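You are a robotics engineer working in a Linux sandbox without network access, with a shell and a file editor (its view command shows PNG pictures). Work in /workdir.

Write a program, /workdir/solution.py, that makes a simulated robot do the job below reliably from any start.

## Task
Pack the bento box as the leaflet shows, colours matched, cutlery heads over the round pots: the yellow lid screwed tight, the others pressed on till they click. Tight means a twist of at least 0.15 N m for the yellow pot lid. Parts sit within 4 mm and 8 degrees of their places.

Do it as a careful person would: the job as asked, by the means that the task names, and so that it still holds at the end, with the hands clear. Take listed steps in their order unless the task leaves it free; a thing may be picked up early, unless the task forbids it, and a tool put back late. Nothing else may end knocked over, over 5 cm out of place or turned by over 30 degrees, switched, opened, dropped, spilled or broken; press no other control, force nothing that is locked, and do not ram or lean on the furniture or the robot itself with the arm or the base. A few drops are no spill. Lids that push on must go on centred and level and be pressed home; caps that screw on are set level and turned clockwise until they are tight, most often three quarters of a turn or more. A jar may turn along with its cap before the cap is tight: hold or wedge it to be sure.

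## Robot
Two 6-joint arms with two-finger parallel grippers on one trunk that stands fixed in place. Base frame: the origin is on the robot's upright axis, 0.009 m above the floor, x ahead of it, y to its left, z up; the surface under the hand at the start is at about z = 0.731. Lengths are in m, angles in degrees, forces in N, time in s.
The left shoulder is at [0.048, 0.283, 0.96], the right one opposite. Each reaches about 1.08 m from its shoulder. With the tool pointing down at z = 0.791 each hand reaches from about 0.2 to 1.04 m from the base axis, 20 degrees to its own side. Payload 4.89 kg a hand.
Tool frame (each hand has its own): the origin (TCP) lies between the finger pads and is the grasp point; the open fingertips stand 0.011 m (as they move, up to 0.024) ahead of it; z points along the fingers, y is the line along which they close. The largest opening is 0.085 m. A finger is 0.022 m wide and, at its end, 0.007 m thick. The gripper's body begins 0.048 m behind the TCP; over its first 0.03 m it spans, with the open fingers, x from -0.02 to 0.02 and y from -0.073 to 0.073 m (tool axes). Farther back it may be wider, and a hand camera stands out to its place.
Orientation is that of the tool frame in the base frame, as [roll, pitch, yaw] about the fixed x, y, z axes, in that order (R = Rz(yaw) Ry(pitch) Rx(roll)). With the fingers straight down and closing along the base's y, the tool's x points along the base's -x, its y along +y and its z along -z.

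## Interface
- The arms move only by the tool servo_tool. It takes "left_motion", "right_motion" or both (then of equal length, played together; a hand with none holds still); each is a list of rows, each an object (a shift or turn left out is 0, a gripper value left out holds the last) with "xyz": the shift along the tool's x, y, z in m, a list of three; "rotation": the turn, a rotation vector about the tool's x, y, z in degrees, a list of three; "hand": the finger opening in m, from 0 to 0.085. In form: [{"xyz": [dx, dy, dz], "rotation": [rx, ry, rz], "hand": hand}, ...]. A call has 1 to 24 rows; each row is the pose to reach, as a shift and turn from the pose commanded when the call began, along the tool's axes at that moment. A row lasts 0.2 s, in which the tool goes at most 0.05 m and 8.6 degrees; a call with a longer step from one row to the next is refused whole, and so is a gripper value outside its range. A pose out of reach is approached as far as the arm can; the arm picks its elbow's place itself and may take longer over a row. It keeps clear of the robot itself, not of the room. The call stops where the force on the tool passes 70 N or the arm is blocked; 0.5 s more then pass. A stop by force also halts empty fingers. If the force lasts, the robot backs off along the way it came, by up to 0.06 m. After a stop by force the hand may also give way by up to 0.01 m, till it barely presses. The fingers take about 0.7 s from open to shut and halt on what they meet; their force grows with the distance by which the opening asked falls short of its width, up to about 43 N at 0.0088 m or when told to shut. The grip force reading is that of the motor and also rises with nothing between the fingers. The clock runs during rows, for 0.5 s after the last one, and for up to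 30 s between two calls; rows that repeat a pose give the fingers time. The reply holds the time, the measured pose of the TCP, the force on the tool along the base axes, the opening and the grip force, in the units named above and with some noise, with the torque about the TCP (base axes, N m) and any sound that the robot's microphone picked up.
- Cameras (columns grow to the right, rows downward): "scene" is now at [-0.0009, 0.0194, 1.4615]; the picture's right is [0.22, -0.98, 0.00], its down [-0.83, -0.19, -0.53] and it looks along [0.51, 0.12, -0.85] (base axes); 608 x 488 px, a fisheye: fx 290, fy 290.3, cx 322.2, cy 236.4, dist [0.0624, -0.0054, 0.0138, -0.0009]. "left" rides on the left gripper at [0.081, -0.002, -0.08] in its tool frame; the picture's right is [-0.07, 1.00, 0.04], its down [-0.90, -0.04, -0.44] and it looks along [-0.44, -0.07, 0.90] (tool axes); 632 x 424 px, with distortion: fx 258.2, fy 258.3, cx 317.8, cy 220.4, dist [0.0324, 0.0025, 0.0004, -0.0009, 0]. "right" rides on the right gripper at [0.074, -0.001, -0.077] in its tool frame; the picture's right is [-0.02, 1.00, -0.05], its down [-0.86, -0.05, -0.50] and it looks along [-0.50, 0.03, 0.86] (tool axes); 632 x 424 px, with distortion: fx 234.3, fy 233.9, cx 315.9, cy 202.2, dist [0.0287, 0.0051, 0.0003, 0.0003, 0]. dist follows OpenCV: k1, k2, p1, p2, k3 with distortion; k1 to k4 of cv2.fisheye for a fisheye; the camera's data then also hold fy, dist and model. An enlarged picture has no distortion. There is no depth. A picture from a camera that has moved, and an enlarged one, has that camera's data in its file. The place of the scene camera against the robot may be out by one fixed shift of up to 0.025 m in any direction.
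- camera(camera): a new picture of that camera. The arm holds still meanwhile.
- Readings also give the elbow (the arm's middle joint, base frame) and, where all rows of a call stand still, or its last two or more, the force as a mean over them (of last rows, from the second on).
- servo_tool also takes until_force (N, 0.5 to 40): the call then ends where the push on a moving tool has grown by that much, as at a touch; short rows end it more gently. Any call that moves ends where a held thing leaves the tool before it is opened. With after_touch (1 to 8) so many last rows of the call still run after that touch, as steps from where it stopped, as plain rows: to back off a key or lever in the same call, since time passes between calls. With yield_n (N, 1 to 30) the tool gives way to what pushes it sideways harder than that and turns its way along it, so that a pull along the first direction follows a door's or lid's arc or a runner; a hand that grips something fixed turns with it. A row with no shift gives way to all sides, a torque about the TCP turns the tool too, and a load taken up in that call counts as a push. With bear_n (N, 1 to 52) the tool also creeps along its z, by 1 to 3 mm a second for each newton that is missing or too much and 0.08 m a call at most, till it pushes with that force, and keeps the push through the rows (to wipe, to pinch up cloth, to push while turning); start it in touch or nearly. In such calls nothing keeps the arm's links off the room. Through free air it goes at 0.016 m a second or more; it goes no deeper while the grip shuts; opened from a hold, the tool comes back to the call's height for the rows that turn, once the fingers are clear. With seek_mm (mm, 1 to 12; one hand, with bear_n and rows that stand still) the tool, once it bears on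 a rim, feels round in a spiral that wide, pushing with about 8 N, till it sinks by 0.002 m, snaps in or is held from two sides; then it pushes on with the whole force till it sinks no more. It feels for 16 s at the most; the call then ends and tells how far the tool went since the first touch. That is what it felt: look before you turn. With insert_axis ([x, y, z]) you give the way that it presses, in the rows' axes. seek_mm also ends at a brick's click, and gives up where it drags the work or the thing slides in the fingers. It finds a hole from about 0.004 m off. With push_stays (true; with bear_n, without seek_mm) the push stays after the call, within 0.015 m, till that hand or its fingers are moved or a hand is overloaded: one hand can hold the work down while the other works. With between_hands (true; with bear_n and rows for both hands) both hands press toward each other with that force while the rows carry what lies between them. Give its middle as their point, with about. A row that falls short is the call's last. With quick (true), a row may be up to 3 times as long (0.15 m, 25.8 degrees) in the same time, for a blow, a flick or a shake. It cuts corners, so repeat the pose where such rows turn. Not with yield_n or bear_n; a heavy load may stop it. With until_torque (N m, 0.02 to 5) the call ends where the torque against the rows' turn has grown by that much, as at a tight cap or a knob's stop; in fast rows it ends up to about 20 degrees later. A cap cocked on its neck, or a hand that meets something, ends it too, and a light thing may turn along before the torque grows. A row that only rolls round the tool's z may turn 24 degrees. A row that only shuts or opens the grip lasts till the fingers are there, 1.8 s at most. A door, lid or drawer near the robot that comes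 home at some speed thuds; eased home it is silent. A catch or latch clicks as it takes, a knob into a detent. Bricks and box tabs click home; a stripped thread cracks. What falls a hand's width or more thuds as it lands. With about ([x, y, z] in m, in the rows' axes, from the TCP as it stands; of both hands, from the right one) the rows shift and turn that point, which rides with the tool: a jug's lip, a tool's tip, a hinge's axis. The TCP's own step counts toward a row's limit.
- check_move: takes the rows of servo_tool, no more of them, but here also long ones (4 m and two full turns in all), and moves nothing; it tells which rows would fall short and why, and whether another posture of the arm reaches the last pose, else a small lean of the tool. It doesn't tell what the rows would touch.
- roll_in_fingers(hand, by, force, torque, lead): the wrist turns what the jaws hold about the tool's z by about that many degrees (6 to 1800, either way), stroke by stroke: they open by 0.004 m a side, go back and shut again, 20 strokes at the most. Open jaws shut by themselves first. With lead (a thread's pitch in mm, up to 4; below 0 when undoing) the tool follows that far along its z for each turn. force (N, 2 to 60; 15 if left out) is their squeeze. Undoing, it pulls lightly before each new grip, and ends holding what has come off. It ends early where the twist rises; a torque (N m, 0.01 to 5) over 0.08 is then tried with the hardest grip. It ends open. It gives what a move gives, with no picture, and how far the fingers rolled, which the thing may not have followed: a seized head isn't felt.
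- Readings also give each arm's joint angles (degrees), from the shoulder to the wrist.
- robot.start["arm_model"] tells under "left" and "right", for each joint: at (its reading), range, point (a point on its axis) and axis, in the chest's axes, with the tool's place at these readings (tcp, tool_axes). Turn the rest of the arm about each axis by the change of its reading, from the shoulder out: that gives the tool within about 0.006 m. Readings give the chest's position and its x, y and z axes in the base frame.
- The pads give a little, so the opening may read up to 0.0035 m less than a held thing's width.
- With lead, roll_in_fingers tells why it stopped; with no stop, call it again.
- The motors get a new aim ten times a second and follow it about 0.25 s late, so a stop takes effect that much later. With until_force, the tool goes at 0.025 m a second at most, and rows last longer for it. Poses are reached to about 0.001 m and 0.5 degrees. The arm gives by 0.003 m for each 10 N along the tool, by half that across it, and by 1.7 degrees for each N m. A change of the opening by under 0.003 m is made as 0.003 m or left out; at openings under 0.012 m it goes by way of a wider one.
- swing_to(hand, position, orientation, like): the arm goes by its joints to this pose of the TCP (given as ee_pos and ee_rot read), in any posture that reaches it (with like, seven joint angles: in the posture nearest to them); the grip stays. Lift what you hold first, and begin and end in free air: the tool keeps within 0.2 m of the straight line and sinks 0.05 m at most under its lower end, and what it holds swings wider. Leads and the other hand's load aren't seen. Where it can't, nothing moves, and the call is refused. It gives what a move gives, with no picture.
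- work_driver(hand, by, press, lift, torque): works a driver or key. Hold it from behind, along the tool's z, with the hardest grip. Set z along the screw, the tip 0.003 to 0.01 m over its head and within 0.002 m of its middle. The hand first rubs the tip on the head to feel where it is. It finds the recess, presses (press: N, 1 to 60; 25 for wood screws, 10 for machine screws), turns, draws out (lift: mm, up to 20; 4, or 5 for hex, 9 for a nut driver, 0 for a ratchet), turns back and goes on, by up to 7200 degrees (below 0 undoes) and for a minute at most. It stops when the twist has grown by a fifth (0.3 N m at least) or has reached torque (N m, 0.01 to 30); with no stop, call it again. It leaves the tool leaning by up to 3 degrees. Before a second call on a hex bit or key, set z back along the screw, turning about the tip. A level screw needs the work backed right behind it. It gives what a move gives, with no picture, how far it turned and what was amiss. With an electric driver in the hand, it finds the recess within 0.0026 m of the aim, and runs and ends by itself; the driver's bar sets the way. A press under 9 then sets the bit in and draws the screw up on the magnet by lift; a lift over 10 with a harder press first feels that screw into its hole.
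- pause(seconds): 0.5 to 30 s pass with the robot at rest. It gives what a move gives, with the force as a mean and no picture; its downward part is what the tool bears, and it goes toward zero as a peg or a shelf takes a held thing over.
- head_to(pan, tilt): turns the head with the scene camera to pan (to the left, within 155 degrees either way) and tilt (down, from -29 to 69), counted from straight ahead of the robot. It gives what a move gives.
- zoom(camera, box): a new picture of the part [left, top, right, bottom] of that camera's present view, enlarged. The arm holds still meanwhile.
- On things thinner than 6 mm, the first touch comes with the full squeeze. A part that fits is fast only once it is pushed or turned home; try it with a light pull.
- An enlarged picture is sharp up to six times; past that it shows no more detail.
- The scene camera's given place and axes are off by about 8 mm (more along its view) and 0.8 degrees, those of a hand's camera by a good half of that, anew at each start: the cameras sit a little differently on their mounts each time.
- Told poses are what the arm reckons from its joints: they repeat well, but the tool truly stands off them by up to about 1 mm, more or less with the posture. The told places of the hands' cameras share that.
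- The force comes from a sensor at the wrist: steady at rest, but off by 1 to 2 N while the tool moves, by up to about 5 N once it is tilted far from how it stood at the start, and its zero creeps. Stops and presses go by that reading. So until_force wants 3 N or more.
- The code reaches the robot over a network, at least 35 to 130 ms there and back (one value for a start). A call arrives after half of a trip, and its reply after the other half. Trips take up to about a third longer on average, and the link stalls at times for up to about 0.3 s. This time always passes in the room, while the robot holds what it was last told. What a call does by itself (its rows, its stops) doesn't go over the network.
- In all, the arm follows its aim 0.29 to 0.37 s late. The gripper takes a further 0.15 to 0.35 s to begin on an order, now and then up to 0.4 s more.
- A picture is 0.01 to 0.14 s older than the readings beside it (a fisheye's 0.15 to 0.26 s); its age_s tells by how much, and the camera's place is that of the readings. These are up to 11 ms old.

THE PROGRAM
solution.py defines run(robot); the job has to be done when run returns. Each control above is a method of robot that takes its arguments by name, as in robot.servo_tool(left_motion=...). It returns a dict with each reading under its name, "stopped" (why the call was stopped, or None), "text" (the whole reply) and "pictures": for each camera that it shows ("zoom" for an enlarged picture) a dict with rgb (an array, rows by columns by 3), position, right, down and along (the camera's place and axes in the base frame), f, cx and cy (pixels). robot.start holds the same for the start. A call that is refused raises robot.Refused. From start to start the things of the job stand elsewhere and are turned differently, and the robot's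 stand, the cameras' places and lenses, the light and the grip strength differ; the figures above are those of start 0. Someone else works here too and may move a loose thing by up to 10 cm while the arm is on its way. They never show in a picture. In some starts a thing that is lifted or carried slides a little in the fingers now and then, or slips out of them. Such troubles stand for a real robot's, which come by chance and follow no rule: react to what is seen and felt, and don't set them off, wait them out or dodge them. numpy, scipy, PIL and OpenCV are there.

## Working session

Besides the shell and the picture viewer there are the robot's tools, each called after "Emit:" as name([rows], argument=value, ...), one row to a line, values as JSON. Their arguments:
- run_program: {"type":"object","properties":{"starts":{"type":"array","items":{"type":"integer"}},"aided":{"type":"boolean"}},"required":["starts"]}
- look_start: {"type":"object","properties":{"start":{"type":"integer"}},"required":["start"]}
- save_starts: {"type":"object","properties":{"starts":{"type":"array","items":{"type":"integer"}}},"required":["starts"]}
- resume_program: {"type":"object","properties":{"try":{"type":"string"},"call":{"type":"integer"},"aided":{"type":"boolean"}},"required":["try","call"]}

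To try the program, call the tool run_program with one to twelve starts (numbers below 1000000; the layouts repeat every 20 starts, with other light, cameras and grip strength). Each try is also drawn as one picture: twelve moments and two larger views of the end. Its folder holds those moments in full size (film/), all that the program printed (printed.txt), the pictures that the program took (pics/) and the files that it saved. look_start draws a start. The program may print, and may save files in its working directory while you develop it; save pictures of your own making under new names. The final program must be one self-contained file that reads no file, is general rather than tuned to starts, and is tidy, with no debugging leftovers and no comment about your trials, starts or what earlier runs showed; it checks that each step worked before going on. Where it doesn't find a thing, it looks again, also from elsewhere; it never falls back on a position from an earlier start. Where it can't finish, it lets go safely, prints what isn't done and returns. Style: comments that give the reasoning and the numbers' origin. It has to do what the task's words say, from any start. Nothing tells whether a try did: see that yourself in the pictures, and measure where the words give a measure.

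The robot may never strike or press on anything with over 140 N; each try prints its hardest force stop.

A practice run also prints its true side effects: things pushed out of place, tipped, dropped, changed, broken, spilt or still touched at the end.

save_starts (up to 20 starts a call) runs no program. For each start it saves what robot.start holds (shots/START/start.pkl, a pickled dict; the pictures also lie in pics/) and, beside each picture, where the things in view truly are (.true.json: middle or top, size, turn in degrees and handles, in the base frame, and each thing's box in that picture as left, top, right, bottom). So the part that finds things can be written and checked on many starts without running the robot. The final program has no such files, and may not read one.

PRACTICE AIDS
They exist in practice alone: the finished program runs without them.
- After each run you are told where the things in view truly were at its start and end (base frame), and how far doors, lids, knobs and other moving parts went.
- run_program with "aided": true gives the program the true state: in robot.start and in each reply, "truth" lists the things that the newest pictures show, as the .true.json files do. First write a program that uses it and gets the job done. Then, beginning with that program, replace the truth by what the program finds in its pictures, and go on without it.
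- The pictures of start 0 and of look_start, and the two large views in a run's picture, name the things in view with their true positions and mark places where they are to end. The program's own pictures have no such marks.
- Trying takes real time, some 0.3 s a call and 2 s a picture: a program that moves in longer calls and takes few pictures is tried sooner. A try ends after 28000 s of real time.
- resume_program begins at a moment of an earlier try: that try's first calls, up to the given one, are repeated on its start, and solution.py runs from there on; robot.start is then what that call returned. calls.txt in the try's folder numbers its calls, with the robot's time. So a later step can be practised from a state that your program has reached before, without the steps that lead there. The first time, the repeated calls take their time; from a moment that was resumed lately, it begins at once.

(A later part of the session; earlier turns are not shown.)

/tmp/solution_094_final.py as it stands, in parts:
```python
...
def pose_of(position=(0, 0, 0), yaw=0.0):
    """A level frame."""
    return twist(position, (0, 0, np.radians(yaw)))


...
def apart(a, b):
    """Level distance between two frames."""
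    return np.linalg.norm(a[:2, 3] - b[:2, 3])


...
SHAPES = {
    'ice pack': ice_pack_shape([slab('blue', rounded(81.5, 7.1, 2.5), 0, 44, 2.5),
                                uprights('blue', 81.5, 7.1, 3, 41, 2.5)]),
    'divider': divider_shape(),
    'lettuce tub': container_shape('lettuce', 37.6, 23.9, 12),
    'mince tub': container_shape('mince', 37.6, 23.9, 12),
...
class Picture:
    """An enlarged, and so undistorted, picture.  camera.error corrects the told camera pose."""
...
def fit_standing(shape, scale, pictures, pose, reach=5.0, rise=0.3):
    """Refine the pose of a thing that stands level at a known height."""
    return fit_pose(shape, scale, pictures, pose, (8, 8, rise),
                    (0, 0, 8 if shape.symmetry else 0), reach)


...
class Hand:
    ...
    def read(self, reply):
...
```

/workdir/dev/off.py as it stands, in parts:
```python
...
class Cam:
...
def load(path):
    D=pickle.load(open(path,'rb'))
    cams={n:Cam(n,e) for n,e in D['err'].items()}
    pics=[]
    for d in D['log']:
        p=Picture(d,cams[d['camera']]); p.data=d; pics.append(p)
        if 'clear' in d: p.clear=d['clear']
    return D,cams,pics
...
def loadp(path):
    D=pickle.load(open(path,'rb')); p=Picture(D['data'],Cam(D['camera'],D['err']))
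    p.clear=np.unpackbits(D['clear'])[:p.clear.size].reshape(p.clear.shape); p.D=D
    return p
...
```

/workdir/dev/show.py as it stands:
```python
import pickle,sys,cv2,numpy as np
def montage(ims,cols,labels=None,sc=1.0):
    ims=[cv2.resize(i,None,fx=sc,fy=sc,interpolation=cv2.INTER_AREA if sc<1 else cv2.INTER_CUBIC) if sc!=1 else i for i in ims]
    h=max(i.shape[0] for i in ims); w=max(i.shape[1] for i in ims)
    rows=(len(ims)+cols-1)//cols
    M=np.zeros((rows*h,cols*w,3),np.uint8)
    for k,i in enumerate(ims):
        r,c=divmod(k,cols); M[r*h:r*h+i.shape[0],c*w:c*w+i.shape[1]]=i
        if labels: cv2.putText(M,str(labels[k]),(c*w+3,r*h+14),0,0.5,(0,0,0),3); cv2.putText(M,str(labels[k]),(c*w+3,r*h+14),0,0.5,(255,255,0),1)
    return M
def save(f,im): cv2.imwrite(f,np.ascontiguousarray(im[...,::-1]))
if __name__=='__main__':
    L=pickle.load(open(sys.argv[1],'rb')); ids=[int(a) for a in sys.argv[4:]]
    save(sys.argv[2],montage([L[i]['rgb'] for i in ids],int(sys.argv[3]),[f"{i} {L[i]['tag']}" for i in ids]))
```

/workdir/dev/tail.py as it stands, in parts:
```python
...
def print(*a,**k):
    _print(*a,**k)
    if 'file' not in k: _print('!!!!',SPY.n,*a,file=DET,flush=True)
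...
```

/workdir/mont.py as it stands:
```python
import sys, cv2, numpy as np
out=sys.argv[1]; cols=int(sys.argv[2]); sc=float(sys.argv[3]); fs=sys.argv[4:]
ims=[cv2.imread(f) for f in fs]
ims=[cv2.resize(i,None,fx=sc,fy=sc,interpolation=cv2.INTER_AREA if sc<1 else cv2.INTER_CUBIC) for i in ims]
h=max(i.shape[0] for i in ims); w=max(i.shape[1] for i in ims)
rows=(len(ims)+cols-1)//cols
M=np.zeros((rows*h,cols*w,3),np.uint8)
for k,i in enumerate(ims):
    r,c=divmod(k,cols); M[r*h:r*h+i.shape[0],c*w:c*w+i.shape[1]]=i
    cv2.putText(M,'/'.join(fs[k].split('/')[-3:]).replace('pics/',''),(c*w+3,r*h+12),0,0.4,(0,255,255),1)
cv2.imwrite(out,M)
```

```bash
cd /workdir; sed -n 368,765p src/e_job.py; cat src/f_run.py
```

```text
    def before_leaflet(self, tool, half=0):
        """The nearest pose from which the hand, with a part of this half size, can be turned and
        moved aside freely."""
        radius = max(np.linalg.norm(half) * self.mm, 0.07)
        overlap = (inverse(self.leaflet) @ tool)[0, 3] + radius - 0.03   # it leans away that far
        return pose_of(-max(overlap, 0) * self.leaflet[:3, 0]) @ tool

    def second_grasp(self, name, pose, offer):
        """Where the other hand takes a part that is held out at pose, by the tool at offer: from
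        the part's top, beside the first hand's pads or across them, with its camera on the
        robot's side.  Returns the tool's pose and that of the part's upright frame."""
        part, shape, proper = PARTS[name], SHAPES[name], PARTS[upright(name)]
        top = max((pose @ pose_of(yaw=turn) @ self.stance(shape) for turn in (0, shape.symmetry)),
                  key=lambda frame: frame[2, 2])
        level = proper.tips[1] * self.mm + tip_reach(proper.width * self.mm)
        beside = pose_of(-part.offset * self.mm * offer[:3, 0])
        tools = [beside @ top @ tool_pose((part.along[0] * self.mm, 0, level), turn)
                 for turn in ((0, 180) if shape.symmetry else (-90, 90))]
        return min(tools, key=lambda tool: tool[0, 0]), top

    def hand_over(self, giver, name, held):
        """Set a part upright by passing it to the other hand.  Returns that hand and the part's
        pose in it.  Straight across, both wrists would be in their singular posture, so the first
        hand points a little up and to the rear."""
        taker, sign = self.other(giver), giver.sign
        offer = (pose_of((0.48, 0, self.table + 0.28), -25 * sign)
                 @ pivoted((0, 0, 0), (-110 * sign, 0, 0)) @ tool_pose((0, 0, 0), 20 * sign))
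        tool, pose = self.second_grasp(name, offer @ held, offer)
        self.park(giver)
        try:
            giver.move(backed(offer, 0.08), offer)
            taker.move(backed(tool, 0.08), backed(tool, 0.03),
                       opening=PARTS[upright(name)].width * self.mm + 0.02)
            if taker.feel(tool) or not self.grips(taker, upright(name)):
                raise Setback(f'the {taker.side} hand did not get hold of the {name}')
        finally:
            empty = giver if taker.holding else taker
            empty.holding = None
            empty.fingers(empty.opening + 0.015)
            empty.move(backed(empty.aim, 0.08), step=0.015)
            self.park(empty)
        return taker, inverse(tool) @ pose

    # ------------------------------------------------------------------------------ placing

    def carry_height(self, name):
        """Height of a carried part's underside: low, in case it should fall, but clear of the
        box's rim however far it may slide down between the pads."""
        slide = (PARTS[name].top - PARTS[name].tips[0]) * self.mm
        return self.table + BOX_HEIGHT * self.mm + slide + 0.006

    def over(self, goal, name, held):
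        return raised(goal, self.carry_height(name) - (goal @ held)[2, 3])

    def goal_for(self, hand, name, held, like=None):
        """The tool pose that puts the held part in its place; of equal ones, the nearest to the
        yaw 'like', else the one with the camera on the robot's side."""
        turns = (0,) if SHAPES[name].symmetry == 360 else (0, 180)
        place = self.box @ self.place_of(name)
        goals = [place @ pose_of(yaw=turn) @ inverse(held) for turn in turns]
        return min(goals, key=lambda goal: (abs(hand.wrist(goal)) > WRIST_RANGE,
                                            abs(wrap(yaw_of(goal) - (like or 0)))))

    def find_box(self, hand, tool, aside=0.0, cover=None):
        """Measure the box with the tool at this height and turn.  The camera sees little behind
        itself, so it goes over the near wall.  cover: what the hand holds, in the tool's frame.
        Before the leaflet's teal drawings a rim does not show, so both sides are tried."""
        for enough, side in ((0.7, aside), (0.45, -aside), (0.45, aside)):
            back = abs((inverse(self.box) @ tool)[:2, 0]) @ BOX_HALF * self.mm - hand.mount[0, 3]
            station = pose_of((*(self.box - tool)[:2, 3], 0)) @ tool
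            hand.travel(station @ pose_of((back - 0.005, side, 0)), station[2, 3])
            picture = hand.look(self.hull(BOX, self.box, 15), cover=cover)
            pose, support = fit_pose(BOX, self.scale, [picture], self.box, (2, 2, 0.3), (0, 0, 2))
            if support > enough:
                self.note_box(pose)
                return picture
            self.spot_box([hand.look(cover=cover),
                           self.head_picture(self.hull(BOX, self.box, 120))])
        raise Setback('the box is not where it was')

    def sight_held(self, hand, name, held):
        """The part's pose in the hand.  It may have slid down between the pads, less likely in
        any other way, so a move is believed only where it fits the picture that much better."""
        shape = SHAPES[name]
        picture = hand.look(self.hull(shape, hand.pose @ held, 14))

        def fit(along, drop, free_along, free_drop):
            guess = hand.pose @ pose_of((along * MM, 0, drop * MM)) @ held
            return fit_pose(shape, self.scale, [picture], guess, (free_along, 0.4, free_drop),
                            (0.1, free_along / 8, 0.2 if shape.symmetry else 0), pivot=hand.pose)

        def merit(entry):
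            move = inverse(hand.pose) @ entry[0] @ inverse(held)
            along, _, drop = move[:3, 3] / MM
            return entry[1] - 0.03 * (2 * abs(along) + tilt_of(move) + max(-drop, 0.2 * drop))

        fits = [fit(0, 0, 0.5, 0.2)] + [fit(0, drop, 0.2, 5) for drop in (0, 5, 10, 15)]
        fits += [fit(along, 4, 5, 5) for along in (0, -6, 6)]
        pose, support = max(fits, key=merit)
        if support < FOUND:
            raise Setback(f'the {name} is not seen in the fingers')
        return inverse(hand.pose) @ pose

    def remeasure(self, name, pictures, shift):
        """Update the pose of a packed part that may have shifted (mm, along and across it)."""
        shape = RIBS if name == 'ice pack' else SHAPES[name].without_foot()
        self.hide_packed(pictures)
        pose, support = fit_pose(shape, self.scale, pictures, self.box @ self.packed[name],
                                 (*shift, 0), (0, 0, 1 if shape.symmetry else 0), 3.0)
        if support > LIKELY:
            self.packed[name] = inverse(self.box) @ pose

    def sight(self, hand, name, held):
        """From over the rim, measure the box, what the part goes on, and the held part."""
        part, cover = PARTS[name], self.hull(SHAPES[name], held, 4)
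        pictures = [self.find_box(hand, self.over(self.goal_for(hand, name, held), name, held),
                                  part.aside[1], cover)]
        if name == 'divider':
            self.remeasure('ice pack', pictures, (1.5, 0))
        elif part.on != 'box':
            hover = self.over(self.goal_for(hand, name, held, yaw_of(hand.pose)), name, held)
            hand.move(hover @ pose_of((*part.aside, 0)))
            base = self.hull(SHAPES[part.on], self.box @ self.packed[part.on], 12)
            pictures.append(hand.look(base, cover=cover))
            # The hand hides all that would tell where the rest lies lengthwise.
            self.remeasure(part.on, pictures, (0 if name in LANES else 1, 1))
        return self.sight_held(hand, name, held)

    def lower(self, hand, goal, part, nudges, seek=False, slid=0.0):
        """Lower the held part until it stands.  If it catches on its guides, it is lifted and
        tried a little aside, or with seek slid about on them.  Returns whether it stands at the
        right depth.  slid: how far it seems to have slid down in the fingers, which is unsure."""
        def height():       # the pads give by 0.1 mm a newton
            return hand.position[2] - goal[2, 3] + 0.1 * MM * hand.force[2]

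        def set_down(tool):
            hand.feel(raised(tool, beyond - 1.5 * MM), step=1.5 * MM)
            if proud < height() < proud + 2.5 * MM:     # it may just hang askew in the fingers
                hand.bear(8)

        proud, beyond = part.proud * self.mm + slid / 5, -3.5 * MM - slid
        # A finger's sloping back may brush the box's rim on the way, which stops the first call.
        hand.feel(raised(goal, part.entry * self.mm + 3 * MM), step=4 * MM)
        set_down(goal)
        if seek and height() > proud:
            hand.bear(8, seek_mm=4)
        for nudge in nudges:
            if height() > proud:
                hand.relax()
                hand.move(raised(hand.aim, 3 * MM), raised(goal @ nudge, height() + 4 * MM))
                set_down(goal @ nudge)
        return beyond < height() <= proud and np.linalg.norm(turn_between(goal, hand.pose)) < 4

    def box_is_there(self, hand, name, held):
        """Whether the box has stood still while the hand went down into it."""
        picture = hand.look(cover=self.hull(SHAPES[name], held))
        self.hide_packed([picture])
        return any(fit_pose(shape, self.scale, [picture], self.box, (2, 2, 0.3), (0, 0, 2))[1]
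                   > LIKELY for shape in (BOX, DOTS))

    def off_the_wall(self, name, goal, held):
        """A finger is 13 mm thick, and a tub's lid leaves a nominal 12.4 mm to the box's wall.  So
        the hand leans inward, about the lid's inner edge; once let go, the lid drops level."""
        inward = np.sign((self.box - goal)[:3, 3] @ goal[:3, 1])
        lean = 2.3 * max(0, 13.3 - 12.4 * self.scale)
        edge = (0, inward * SHAPES[name].half[1] * self.mm, held[2, 3])
        return goal @ pivoted(edge, (inward * lean, 0, 0))

    def nudges(self, name, goal):
        """A divider's outer end enters its slot first, so it is first swung about that end."""
        if name != 'divider':
            return NUDGES
        place = self.place_of(name)
        end = (np.sign(place[0, 3]) * SHAPES[name].half[0] * self.mm, 0, 0)
        end = apply(inverse(goal) @ self.box @ place, end)
        return [pivoted(end, (0, 0, turn)) for turn in (-0.5, 0.5)] + NUDGES

    def set_in(self, hand, name, held):
        """Bring the held part into its place; the fingers stay shut."""
        part = PARTS[name]
        cramped, depth = part.on.endswith('tub'), held[2, 3]
        for attempt in range(3):
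            held = self.sight(hand, name, held)
            if held[2, 3] < depth + 2 * MM:     # the picture tells depth only to within 2 mm
                held[2, 3] = depth
            goal = self.goal_for(hand, name, held, yaw_of(hand.pose))
            if cramped:
                goal = self.off_the_wall(name, goal, held)
            hover = self.over(goal, name, held)
            hand.move(hover, step=0.02)
            # A part that has slid in the fingers also stops high, so it is soon looked at again.
            # Seeking can swivel a long part in the fingers, so there it comes last.
            if self.lower(hand, goal, part, self.nudges(name, goal)[:None if attempt else 4],
                          seek=attempt >= (0 if cramped else 1 if 'lid' in name else 2),
                          slid=held[2, 3] - depth):
                if apart(hand.pose, goal) > 3 * MM:     # seeking drags the light box along
                    self.box[:2, 3] += (hand.pose - goal)[:2, 3]
                on_floor = part.places[0][2] == FLOOR   # where the depth is right anywhere
                if attempt or not on_floor or self.box_is_there(hand, name, held):
                    return
            hand.move(raised(hand.aim, 0.01), hover, step=0.008)
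        raise Setback(f'the {name} does not go in')

    def put_down(self, hand, name, tool):
        """Set the held part down with the tool at this pose or, failing that, where it is."""
        above = raised(tool, self.carry_height(name) - self.table)
        try:
            hand.travel(self.before_leaflet(above, SHAPES[name].half), above[2, 3] + 0.02)
            hand.move(above)
            self.lower(hand, tool, PARTS[name], NUDGES)
        except Setback:
            if self.grips(hand, name):
                hand.holding = None
                hand.feel(at_height(hand.aim, tool[2, 3]))

    def set_aside(self, hand, name, held, place):
        """Part with what the hand holds, if it still does; at that place if it can."""
        if self.grips(hand, name):
            self.put_down(hand, name, place @ inverse(held))
        below = hand.pose @ held
        self.let_go(hand, name)
        self.loose.append((upright(name), pose_of((*below[:2, 3], place[2, 3]), yaw_of(below))))

    def free_place(self, hand, name, pose, held):
        """Where a part that was taken at pose can stand upright, with room for it and the hand."""
        def standing(x, y):
            # Where the hand will lean far, it leans outward, so that the wrist's links stay high.
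            sideways = hand.heading(np.array((x, y + 0.22 * hand.sign))) + 90 - 90 * hand.sign
            return pose_of((x, y, self.table), sideways if tilt_of(pose) > 45 else yaw_of(pose))

        def merit(place):
            tool, hull = place @ inverse(held), self.hull(SHAPES[name], place)
            gap = min(self.gap(name, pose, place), self.room(tool, 0.085, pose),
                      self.leaflet_gap(hull), self.edge_gap(hull), 0.025)
            return (gap - 0.02 * apart(place, pose) - (abs(hand.wrist(tool)) > WRIST_RANGE)
                    - (not 0.32 < hand.distance(tool) < (FLIPPED_REACH if hand.flipped else REACH)))

        return max((standing(x, hand.sign * y) for x in np.arange(0.32, 0.72, 0.02)
                    for y in np.arange(0, 0.43, 0.02)), key=merit)

    def let_go(self, hand, name):
        """Open by the gripper's least step, as there is little room in the box."""
        hand.holding = None
        hand.relax()
        width = PARTS[name].width * self.mm
        for play in (3, 5.5, 8):        # a finger may halt on the box's wall
            hand.fingers(max(width + play * MM, 0.014))
            if hand.opening > width + 1.2 * MM:
                break
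        self.withdraw(hand)

    def withdraw(self, hand):
        if hand.position[2] < self.clear_height + 0.02:
            hand.move(backed(hand.aim, 0.015), step=0.004)
            hand.rise(max(0.01, self.clear_height - hand.position[2]))

    def lean_on(self, hand, name, yaw):
        """Set the shut fingertips on a part's middle.  Returns how high it stands.  A lid that
        hangs on the rim, or cutlery that rides on its lane's stop, is slid about until it drops."""
        part, pose = PARTS[name], self.box @ self.place_of(name)
        goal = tool_pose(pose[:3, 3] + (part.top * self.mm + tip_reach(0)) * UP, yaw)
        hand.move(at_height(goal, hand.position[2]))
        if hand.opening > 2 * MM:
            hand.fingers(0)
        for spiral in (3, 5, None):
            if not hand.feel(raised(goal, 0.008), step=5 * MM):
                hand.feel(raised(goal, -0.004), step=1.5 * MM)
            height = hand.position[2] - goal[2, 3]
            if -2.5 * MM < height < (part.proud + 0.5) * self.mm:
                return height
            if not (spiral and 0 < height < (part.entry + 3) * self.mm):
                self.note(name, pose)
                raise Setback(f'the {name} does not lie true')
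            hand.bear(8, seek_mm=spiral)
            hand.lift_off()

    def press_home(self, hand, name, clicks):
        """Press until the lid has clicked, or at least has sunk as it does then.  Push fits take
        up to 45 N."""
        height = self.lean_on(hand, name, yaw_of(hand.pose))
        for force in (15, 30, 52):
            hand.bear(force)
            if hand.clicks > clicks:
                break
        hand.lift_off()
        if hand.clicks == clicks:
            sunk = height - self.lean_on(hand, name, yaw_of(hand.pose))
            hand.lift_off()
            if sunk < 0.9 * MM:
                raise Setback(f'the {name} does not click')

    def screw_tight(self, hand):
        """There is no room to hold the pot, so it is wedged by pressing it on the box's floor.
        A grip slides at 25 N, too little for that, so the fingertips turn the lid from on top.
        Each newton holds the pot with about 0.006 N m."""
        def stroke(force, torque):
            heights.append(self.lean_on(hand, 'yellow lid', 72))
            stopped = hand.screw(144, force, torque)
            hand.lift_off()
            return stopped

        heights = []
        if not (any(stroke(30, 0.12) and heights[-1] < 2.5 * MM for _ in range(8))
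                and any(stroke(52, torque) for torque in (0.24, 0.24, 0.21, 0.18, 0.16))):
            raise Setback('the yellow lid does not get tight')

    def inspect(self, hand, name):
        """Check in a picture that the part is in its place, and note its exact pose."""
        shape, place = SHAPES[name].without_foot(), self.place_of(name)
        enough = 0.45 if name in ('ice pack', 'divider', *LANES) else 0.65     # guides shade these
        for side, turn in enumerate((0, 90)):
            above = tool_pose((*hand.position[:2], self.clear_height + 0.03),
                              yaw_of(self.box @ place) + turn)
            # Cutlery is looked at from its handle's end, all else from the robot's side.
            if abs(hand.wrist(above)) > WRIST_RANGE if name in LANES else abs(yaw_of(above)) > 90:
                above = above @ pose_of(yaw=180)
            hand.travel(above, above[2, 3], opening=0.085)
            pictures = [] if name == 'box lid' else [self.find_box(hand, above)]
            above[:2, 3] = (self.box @ place)[:2, 3]
            back = shape.half[side] * self.mm - hand.mount[0, 3] - 0.012    # camera over its end
            hand.move(above @ pose_of((back, 0, 0)))
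            pictures.append(hand.look(self.hull(shape, self.box @ place, 12)))
            pose, support = fit_pose(shape, self.scale, pictures[-1:], self.box @ place, (2, 2, 0),
                                     (0, 0, 2 if shape.symmetry else 0), 3.0)
            if support < enough or colour_match(shape, self.scale, pictures[-1], pose) < FOUND:
                continue
            if name in LANES:       # the rest may have slid along with it
                for picture in pictures:
                    picture.hide(self.hull(shape, pose, 1.5))
                self.remeasure('cutlery rest', pictures, (2, 2))
            if apart(pose, self.box @ self.place_of(name)) < 3.5 * MM:
                self.packed[name] = inverse(self.box) @ pose
                return
        self.loose.append((name, self.box @ place))
        raise Setback(f'the {name} is not seen in its place')

    def bring_in(self, hand, name, pose):
        """Carry the part, which is gripped at pose, to its place and let go of it."""
        held = inverse(hand.pose) @ pose
        squared = inverse(tool_pose(hand.position, yaw_of(hand.pose))) @ pose
        squared[1, 3], squared[:3, :3] = 0, squared[:3, :3].round()     # as the pads leave it
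        fallback = pose
        try:
            self.lift(hand, upright(name), pose)
            if name.startswith(('flat', 'overturned', 'upended')):
                hand, held = self.hand_over(hand, name, held)
                name, pose = upright(name), hand.parking @ held
                fallback = self.free_place(hand, name, pose, held)
                self.park(hand)
            elif hand.flipped or tilt_of(pose) > 3:
                fallback = self.free_place(hand, upright(name), pose, held)
            if fallback is not pose:    # such grasps are of no use at the box
                raise Setback(f'the {name} has to be set down for another grasp')
            self.set_in(hand, name, squared)
            if name == 'yellow lid':    # the fingers keep it level until its thread has caught
                hand.screw(48, 8, 0.15)
        except Setback:
            self.set_aside(hand, name, held, fallback)
            raise
        self.let_go(hand, name)

    def pack_one(self):
        """Pack one part of the present step."""
        name, pose, grasp = self.approach()
        hand, clicks = grasp[1], grasp[1].clicks
        # A lid that already lies on its tub leaves no room for a grip, and needs none.
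        if not (name in self.to_do[0] and PARTS[name].on.endswith('tub')
                and apart(pose, self.box @ self.place_of(name)) < 10 * MM):
            self.bring_in(hand, name, self.take(name, pose, grasp))
        if name == 'yellow lid':
            self.screw_tight(hand)
        elif name.endswith('lid'):
            self.press_home(hand, name, clicks)
        elif name in LANES:
            self.lean_on(hand, name, yaw_of(hand.pose))
            hand.lift_off()
        if name.endswith('lid') and hand.clicks > clicks:       # it can be nowhere but home
            self.packed[name] = self.place_of(name)
        else:
            self.inspect(hand, name)
        self.to_do[0].remove(name)
        self.to_do = [step for step in self.to_do if step]

    def pack(self):
        setbacks = 0
        while self.to_do:
            try:
                self.pack_one()
                setbacks = 0
            except Setback as setback:
                setbacks += 1
                if setbacks == PATIENCE:
                    raise
                print(f'{setback}; trying again')
                for hand in self.hands:
                    self.withdraw(hand)
                if setbacks % 3 == 0:       # so that everything is looked for afresh
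                    self.loose = []


def run(robot):
    packer = Packer(robot)
    try:
        packer.set_up()
        packer.pack()
        print('The bento box is packed and shut.')
    except (Setback, robot.Refused) as reason:
        print(f"Giving up: {reason}.  Not done: {', '.join(sum(packer.to_do, []))}.")
    for hand in packer.hands:
        try:
            packer.park(hand)
        except (Setback, robot.Refused) as reason:
            print(f'The {hand.side} hand is not parked: {reason}.')
```

```bash
cd /workdir; grep -c "no longer where" runs/0{68,81,86,93,94}_*/printed.txt | grep -v ":0"; cat runs/094_start304/printed.txt; python3 - <<'E'
import json,glob,numpy as np
for run in ('094_start304',):
    for f in sorted(glob.glob(f'runs/{run}/pics/*_zoom.json')):
        d=json.load(open(f))
        p=d['position']
        if p[2]<0.90: print(f.split('/')[-1][:3],np.round(p,3),end=' | ')
E
```

```text
runs/068_start197/printed.txt:1
runs/068_start200/printed.txt:1
runs/068_start209/printed.txt:1
runs/068_start210/printed.txt:1
runs/081_start242/printed.txt:1
runs/086_start250/printed.txt:1
runs/086_start264/printed.txt:1
runs/086_start266/printed.txt:1
runs/093_start268/printed.txt:1
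runs/093_start269/printed.txt:1
runs/093_start272/printed.txt:1
runs/093_start275/printed.txt:1
runs/093_start276/printed.txt:1
runs/093_start277/printed.txt:1
runs/093_start278/printed.txt:1
runs/093_start279/printed.txt:1
runs/094_start300/printed.txt:1
runs/094_start301/printed.txt:7
runs/094_start304/printed.txt:3
runs/094_start308/printed.txt:1
runs/094_start313/printed.txt:1
runs/094_start317/printed.txt:1
the salsa pot slipped in the fingers; trying again
the dressing pot slipped in the fingers; trying again
the salsa pot is no longer where it was seen; trying again
the salsa pot is no longer where it was seen; trying again
the salsa pot is no longer where it was seen; trying again
The bento box is packed and shut.
078 [0.42  0.082 0.895] | 094 [0.518 0.054 0.876] | 131 [0.557 0.209 0.877] | 169 [0.588 0.094 0.891] | 188 [0.692 0.026 0.885] | 216 [ 0.483 -0.424  0.886] | 235 [ 0.48  -0.413  0.885] | 247 [0.544 0.131 0.883] | 265 [ 0.471 -0.188  0.883] | 277 [0.63  0.106 0.878] | 295 [ 0.576 -0.172  0.883] | 306 [0.547 0.082 0.878] | 326 [0.456 0.12  0.886] | 337 [0.456 0.12  0.885] | 350 [0.456 0.12  0.886] | 403 [0.455 0.12  0.888] | 415 [0.46  0.1   0.882] | 433 [ 0.452 -0.339  0.854] | 468 [ 0.394 -0.112  0.857] | 542 [ 0.572 -0.232  0.854] | 576 [ 0.742 -0.189  0.853] | 611 [0.522 0.289 0.859] | 640 [0.384 0.281 0.861] | 677 [0.372 0.55  0.861] | 713 [0.642 0.41  0.887] | 
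```

```bash
cd /workdir; python3 dev/last.py 094; cp /tmp/m.png /tmp/m094.png; cat dev/last.py; cat dev/final.sh; cat dev/build.sh
```

```text
# the last picture of each try that shows both pieces of cutlery on the rest
import sys,glob,cv2,numpy as np,os
ims=[]
for d in sorted(glob.glob('/workdir/runs/%s_start*'%sys.argv[1])):
    best=None
    for f in sorted(glob.glob(d+'/pics/*_zoom.png'),key=lambda f:int(os.path.basename(f).split('_')[0]))[::-1][:40]:
        im=cv2.imread(f); h=cv2.cvtColor(im,cv2.COLOR_BGR2HSV).astype(int)
        H,W=im.shape[:2]; c=h[H//8:H*7//8,W//3:2*W//3]
        o=((c[...,0]>4)&(c[...,0]<24)&(c[...,1]>170)&(c[...,2]>130)).mean(); t=((h[...,0]>76)&(h[...,0]<101)&(h[...,1]>70)).mean(); w=((c[...,1]<70)&(c[...,2]>120)).mean(); g=((h[...,0]>44)&(h[...,0]<71)&(h[...,1]>80)).mean()
        if o>0.06 and t>0.1 and w>0.08 and g>0.003: best=(f,im); break
    if best is None: continue
    f,im=best; s=min(400/im.shape[1],380/im.shape[0]); im=cv2.resize(im,None,fx=s,fy=s,interpolation=cv2.INTER_AREA)
    t=np.zeros((380,400,3),np.uint8); t[:im.shape[0],:im.shape[1]]=im
    cv2.putText(t,d[-3:]+' '+os.path.basename(f)[:-9],(4,16),0,0.55,(0,255,255),2); ims.append(t)
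while len(ims)%4: ims.append(np.zeros_like(ims[0]))
cv2.imwrite('/tmp/m.png',np.vstack([np.hstack(ims[k:k+4]) for k in range(0,len(ims),4)]))
cd /workdir && cat src/[a-f]_*.py > solution.py && python3 -m py_compile solution.py
cd /workdir && cat src/[a-e]_*.py dev/tail.py > solution.py && python3 -m py_compile solution.py
```

View /tmp/m094.png

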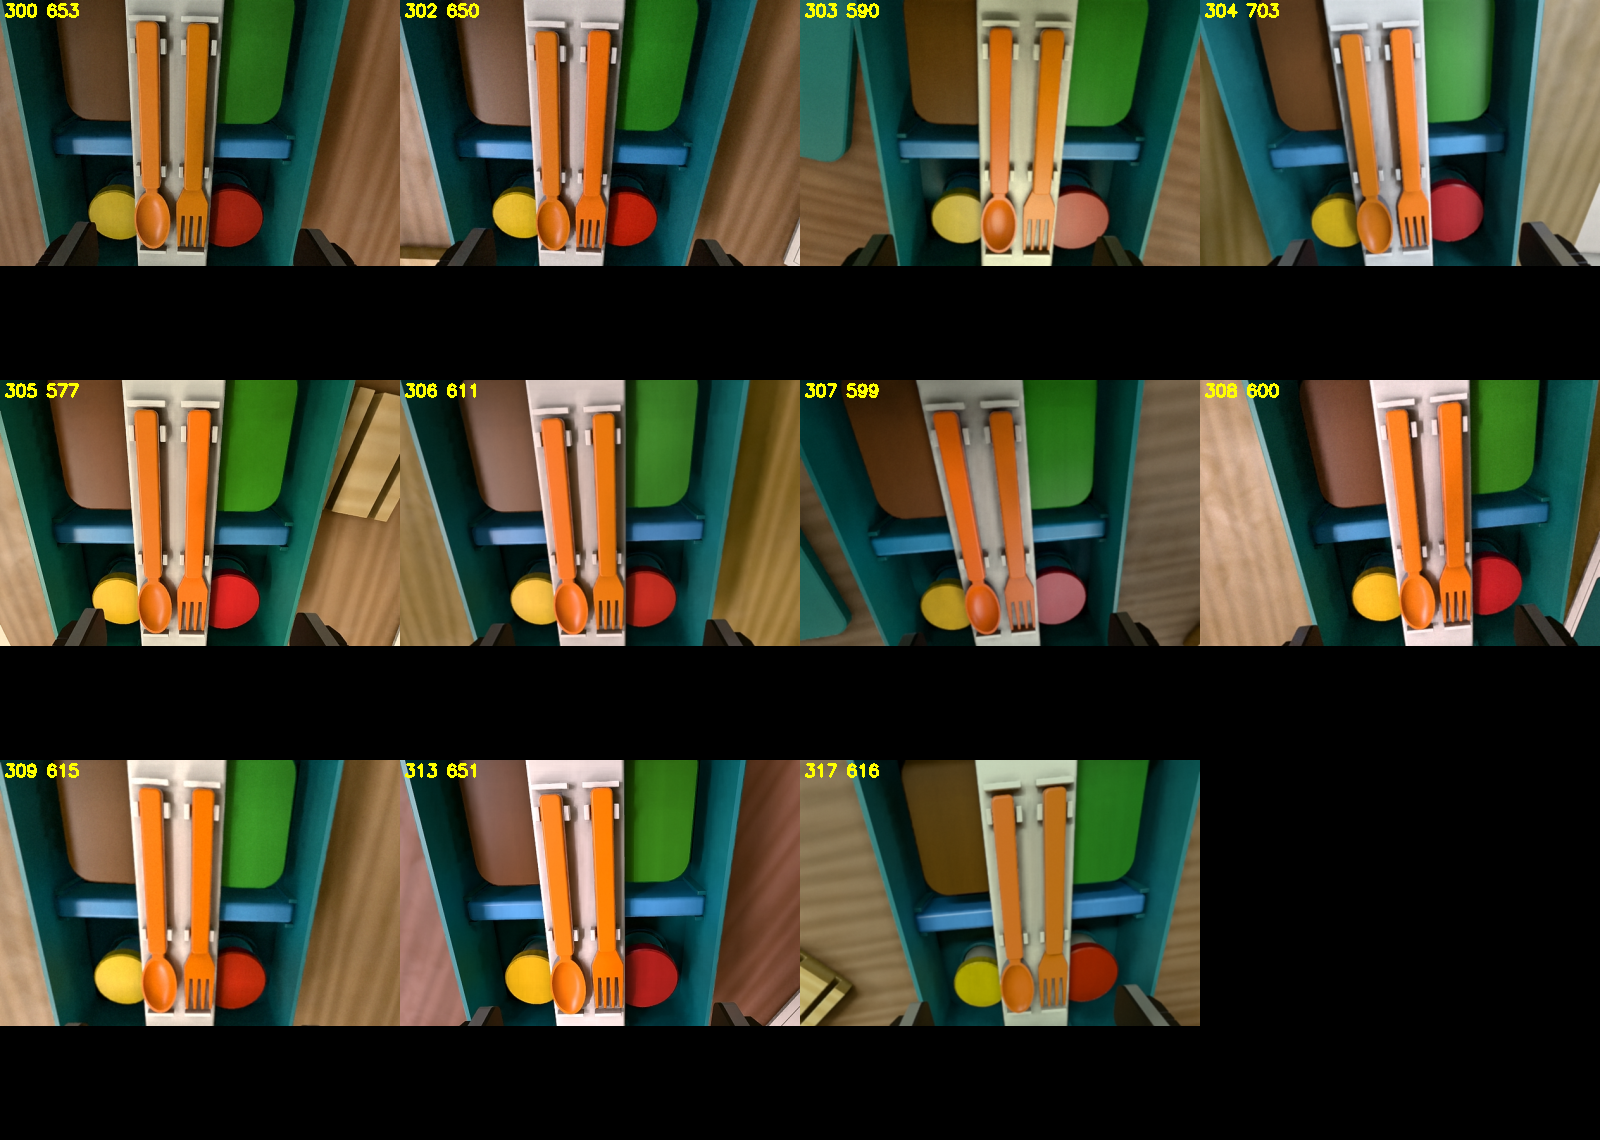

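```bash
cd /workdir; P=runs/094_start304/pics; ls $P | grep png | awk -F_ '$1>=316 && $1<=405' | tr '\n' ' '; python3 mont.py /tmp/m.png 4 0.6 $(ls $P/*.png | awk -F/ '{split($4,a,"_"); if (a[1]>=318 && a[1]<=350 || a[1]>=398 && a[1]<=403) print}')
```

```text
318_zoom.png 320_zoom.png 322_zoom.png 326_zoom.png 330_zoom.png 332_zoom.png 334_zoom.png 337_zoom.png 341_zoom.png 343_zoom.png 344_zoom.png 346_zoom.png 350_zoom.png 354_zoom.png 355_zoom.png 356_zoom.png 359_zoom.png 362_zoom.png 364_zoom.png 366_zoom.png 368_zoom.png 370_zoom.png 373_zoom.png 375_zoom.png 377_zoom.png 379_zoom.png 382_zoom.png 384_zoom.png 386_zoom.png 389_zoom.png 391_zoom.png 393_zoom.png 395_zoom.png 397_zoom.png 398_zoom.png 400_zoom.png 403_zoom.png 
```

View /tmp/m.png

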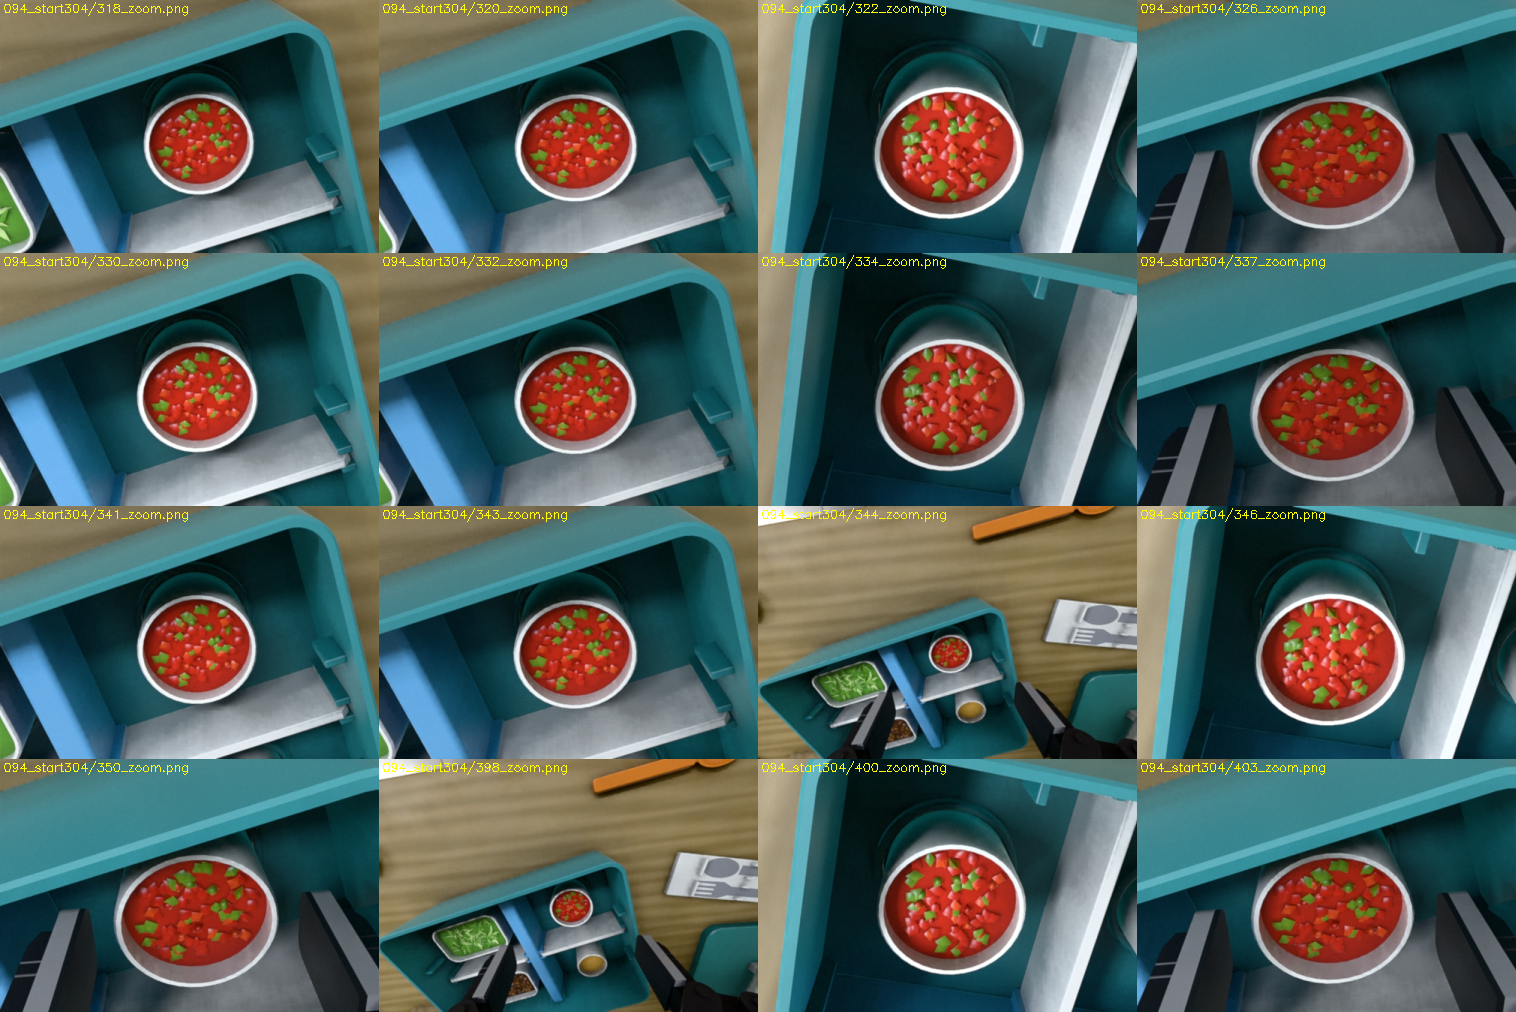

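```bash
cd /workdir; cat dev/off.py; cat dev/ed.py; cat dev/cfg.json; cat > /tmp/t304.py <<'E'
exec(open('/workdir/dev/off.py').read())
p=loadp('/workdir/runs/094_start304/pics/326_zoom.png')
sh=SHAPES['salsa pot']
eye=p.pose[:3,3]; d=p.pose[:3,:3]@np.r_[(np.array([325,270])-p.centre)/p.f,1]
for z in np.arange(0.724,0.75,0.002):
    top=eye+d*(z+0.038-eye[2])/d[2]
    pose=pose_of((*top[:2],z))
    s,sup=fit_standing(sh,1.0,[p],pose,rise=0)
    print(round(z,3),round(sup,2),round(apart(s,pose)*1000,1))
E
OMP_NUM_THREADS=1 python3 /tmp/t304.py
```

```text
import pickle,sys,time,glob,numpy as np,cv2
src=''.join(open(f).read() for f in sorted(glob.glob('/workdir/src/[a-z]_*.py')))
exec(src,globals())
sys.path.insert(0,'/workdir/dev')
from show import montage,save
class Cam:
    def __init__(s,name,err): s.name=name; s.error=err
def load(path):
    D=pickle.load(open(path,'rb'))
    cams={n:Cam(n,e) for n,e in D['err'].items()}
    pics=[]
    for d in D['log']:
        p=Picture(d,cams[d['camera']]); p.data=d; pics.append(p)
        if 'clear' in d: p.clear=d['clear']
    return D,cams,pics
def draw(p,items,scale,im=None):
    if im is None:
        im=(p.rgb*255).astype(np.uint8).copy()
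        im[p.clear==0]=im[p.clear==0]*0.6+40
    for shape,pose in items:
        T=inverse(p.pose)@sized(pose,scale)
        pts,ac,c=shape.outline(inverse(T)[:3,3])
        for u,v in p.pixels(apply(T,pts[c])):
            if abs(u)<5000 and abs(v)<5000: cv2.circle(im,(int(u*16),int(v*16)),14,(255,0,255),-1,cv2.LINE_AA,4)
    return im
def loadp(path):
    D=pickle.load(open(path,'rb')); p=Picture(D['data'],Cam(D['camera'],D['err']))
    p.clear=np.unpackbits(D['clear'])[:p.clear.size].reshape(p.clear.shape); p.D=D
    return p
def f1(v,n=1): return '['+' '.join('%.*f'%(n,x) for x in np.ravel(v))+']'
A,B,C,D,J=['/workdir/src/'+n+'.py' for n in ('a_shapes','b_vision','c_hands','d_scene','e_job')]
T='/workdir/dev/tail.py'
def sub(p,a,b):
    s=open(p).read(); assert a in s,(p,a); open(p,'w').write(s.replace(a,b))
def cut(p,a,b,new):
    s=open(p).read(); i=s.index(a); j=s.index(b,i+1) if b else len(s); open(p,'w').write(s[:i]+new+s[j:])
{"state":"/workdir/runs/087_start256/state/82.pkl","exec":"/workdir/dev/x_note.py","only":["divider","divider"]}Traceback (most recent call last):
  File "/tmp/t304.py", line 2, in <module>
    p=loadp('/workdir/runs/094_start304/pics/326_zoom.png')
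  File "<string>", line 27, in loadp
_pickle.UnpicklingError: A load persistent id instruction was encountered, but no persistent_load function was specified.
```

```bash
cd /workdir; cat >> dev/off.py <<'E'
def loadpng(path):
    import json
    d=json.load(open(path[:-4]+'.json')); d['rgb']=cv2.imread(path)[...,::-1].copy()
    return Picture(d,Cam('x',np.eye(4)))
E
sed -i 's/loadp(/loadpng(/' /tmp/t304.py; OMP_NUM_THREADS=1 python3 /tmp/t304.py
```

```text
0.724 0.16 1.6
0.726 0.17 4.7
0.728 0.17 4.1
0.73 0.19 3.9
0.732 0.19 3.2
0.734 0.18 3.1
0.736 0.18 2.5
0.738 0.18 2.3
0.74 0.22 2.3
0.742 0.17 1.6
0.744 0.17 0.7
0.746 0.22 1.2
0.748 0.21 1.1
0.75 0.29 0.1
```

```bash
cd /workdir; sed -i 's/np.arange(0.724,0.75,0.002)/np.arange(0.746,0.768,0.001)/' /tmp/t304.py; OMP_NUM_THREADS=1 python3 /tmp/t304.py; ls runs/094_start304; grep -n "def container\|pot'\|def cup" -A1 src/a_shapes.py | head -40
```

```text
0.746 0.22 1.2
0.747 0.21 1.1
0.748 0.21 1.1
0.749 0.22 0.8
0.75 0.29 0.1
0.751 0.35 0.5
0.752 0.42 0.9
0.753 0.64 1.3
0.754 0.64 1.7
0.755 0.62 2.0
0.756 0.4 2.4
0.757 0.27 2.5
0.758 0.29 2.2
0.759 0.29 1.9
0.76 0.28 1.0
0.761 0.31 1.7
0.762 0.28 2.1
0.763 0.26 1.6
0.764 0.22 1.6
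0.765 0.19 1.6
0.766 0.22 2.2
0.767 0.23 2.5
0.768 0.21 2.2
calls.txt
film
film.png
pics
printed.txt
solution.py
315:             'salsa pot': 'red', 'dressing pot': 'yellow'}
316-LIDS = [f'{colour} lid' for colour in COLOUR_OF.values()]
--
334:def container_shape(food, a, b, corner):
335-    """A white cup with walls 2 mm thick that narrows by 1.5 mm a side toward its foot."""
--
419:    'salsa pot': container_shape('salsa', 22.7, 22.7, 22.7),
420:    'dressing pot': container_shape('dressing', 18.8, 18.8, 18.8),
421-    'green lid': lid_shape('green', 'green', 41.5, 27.5, 15.6),
```

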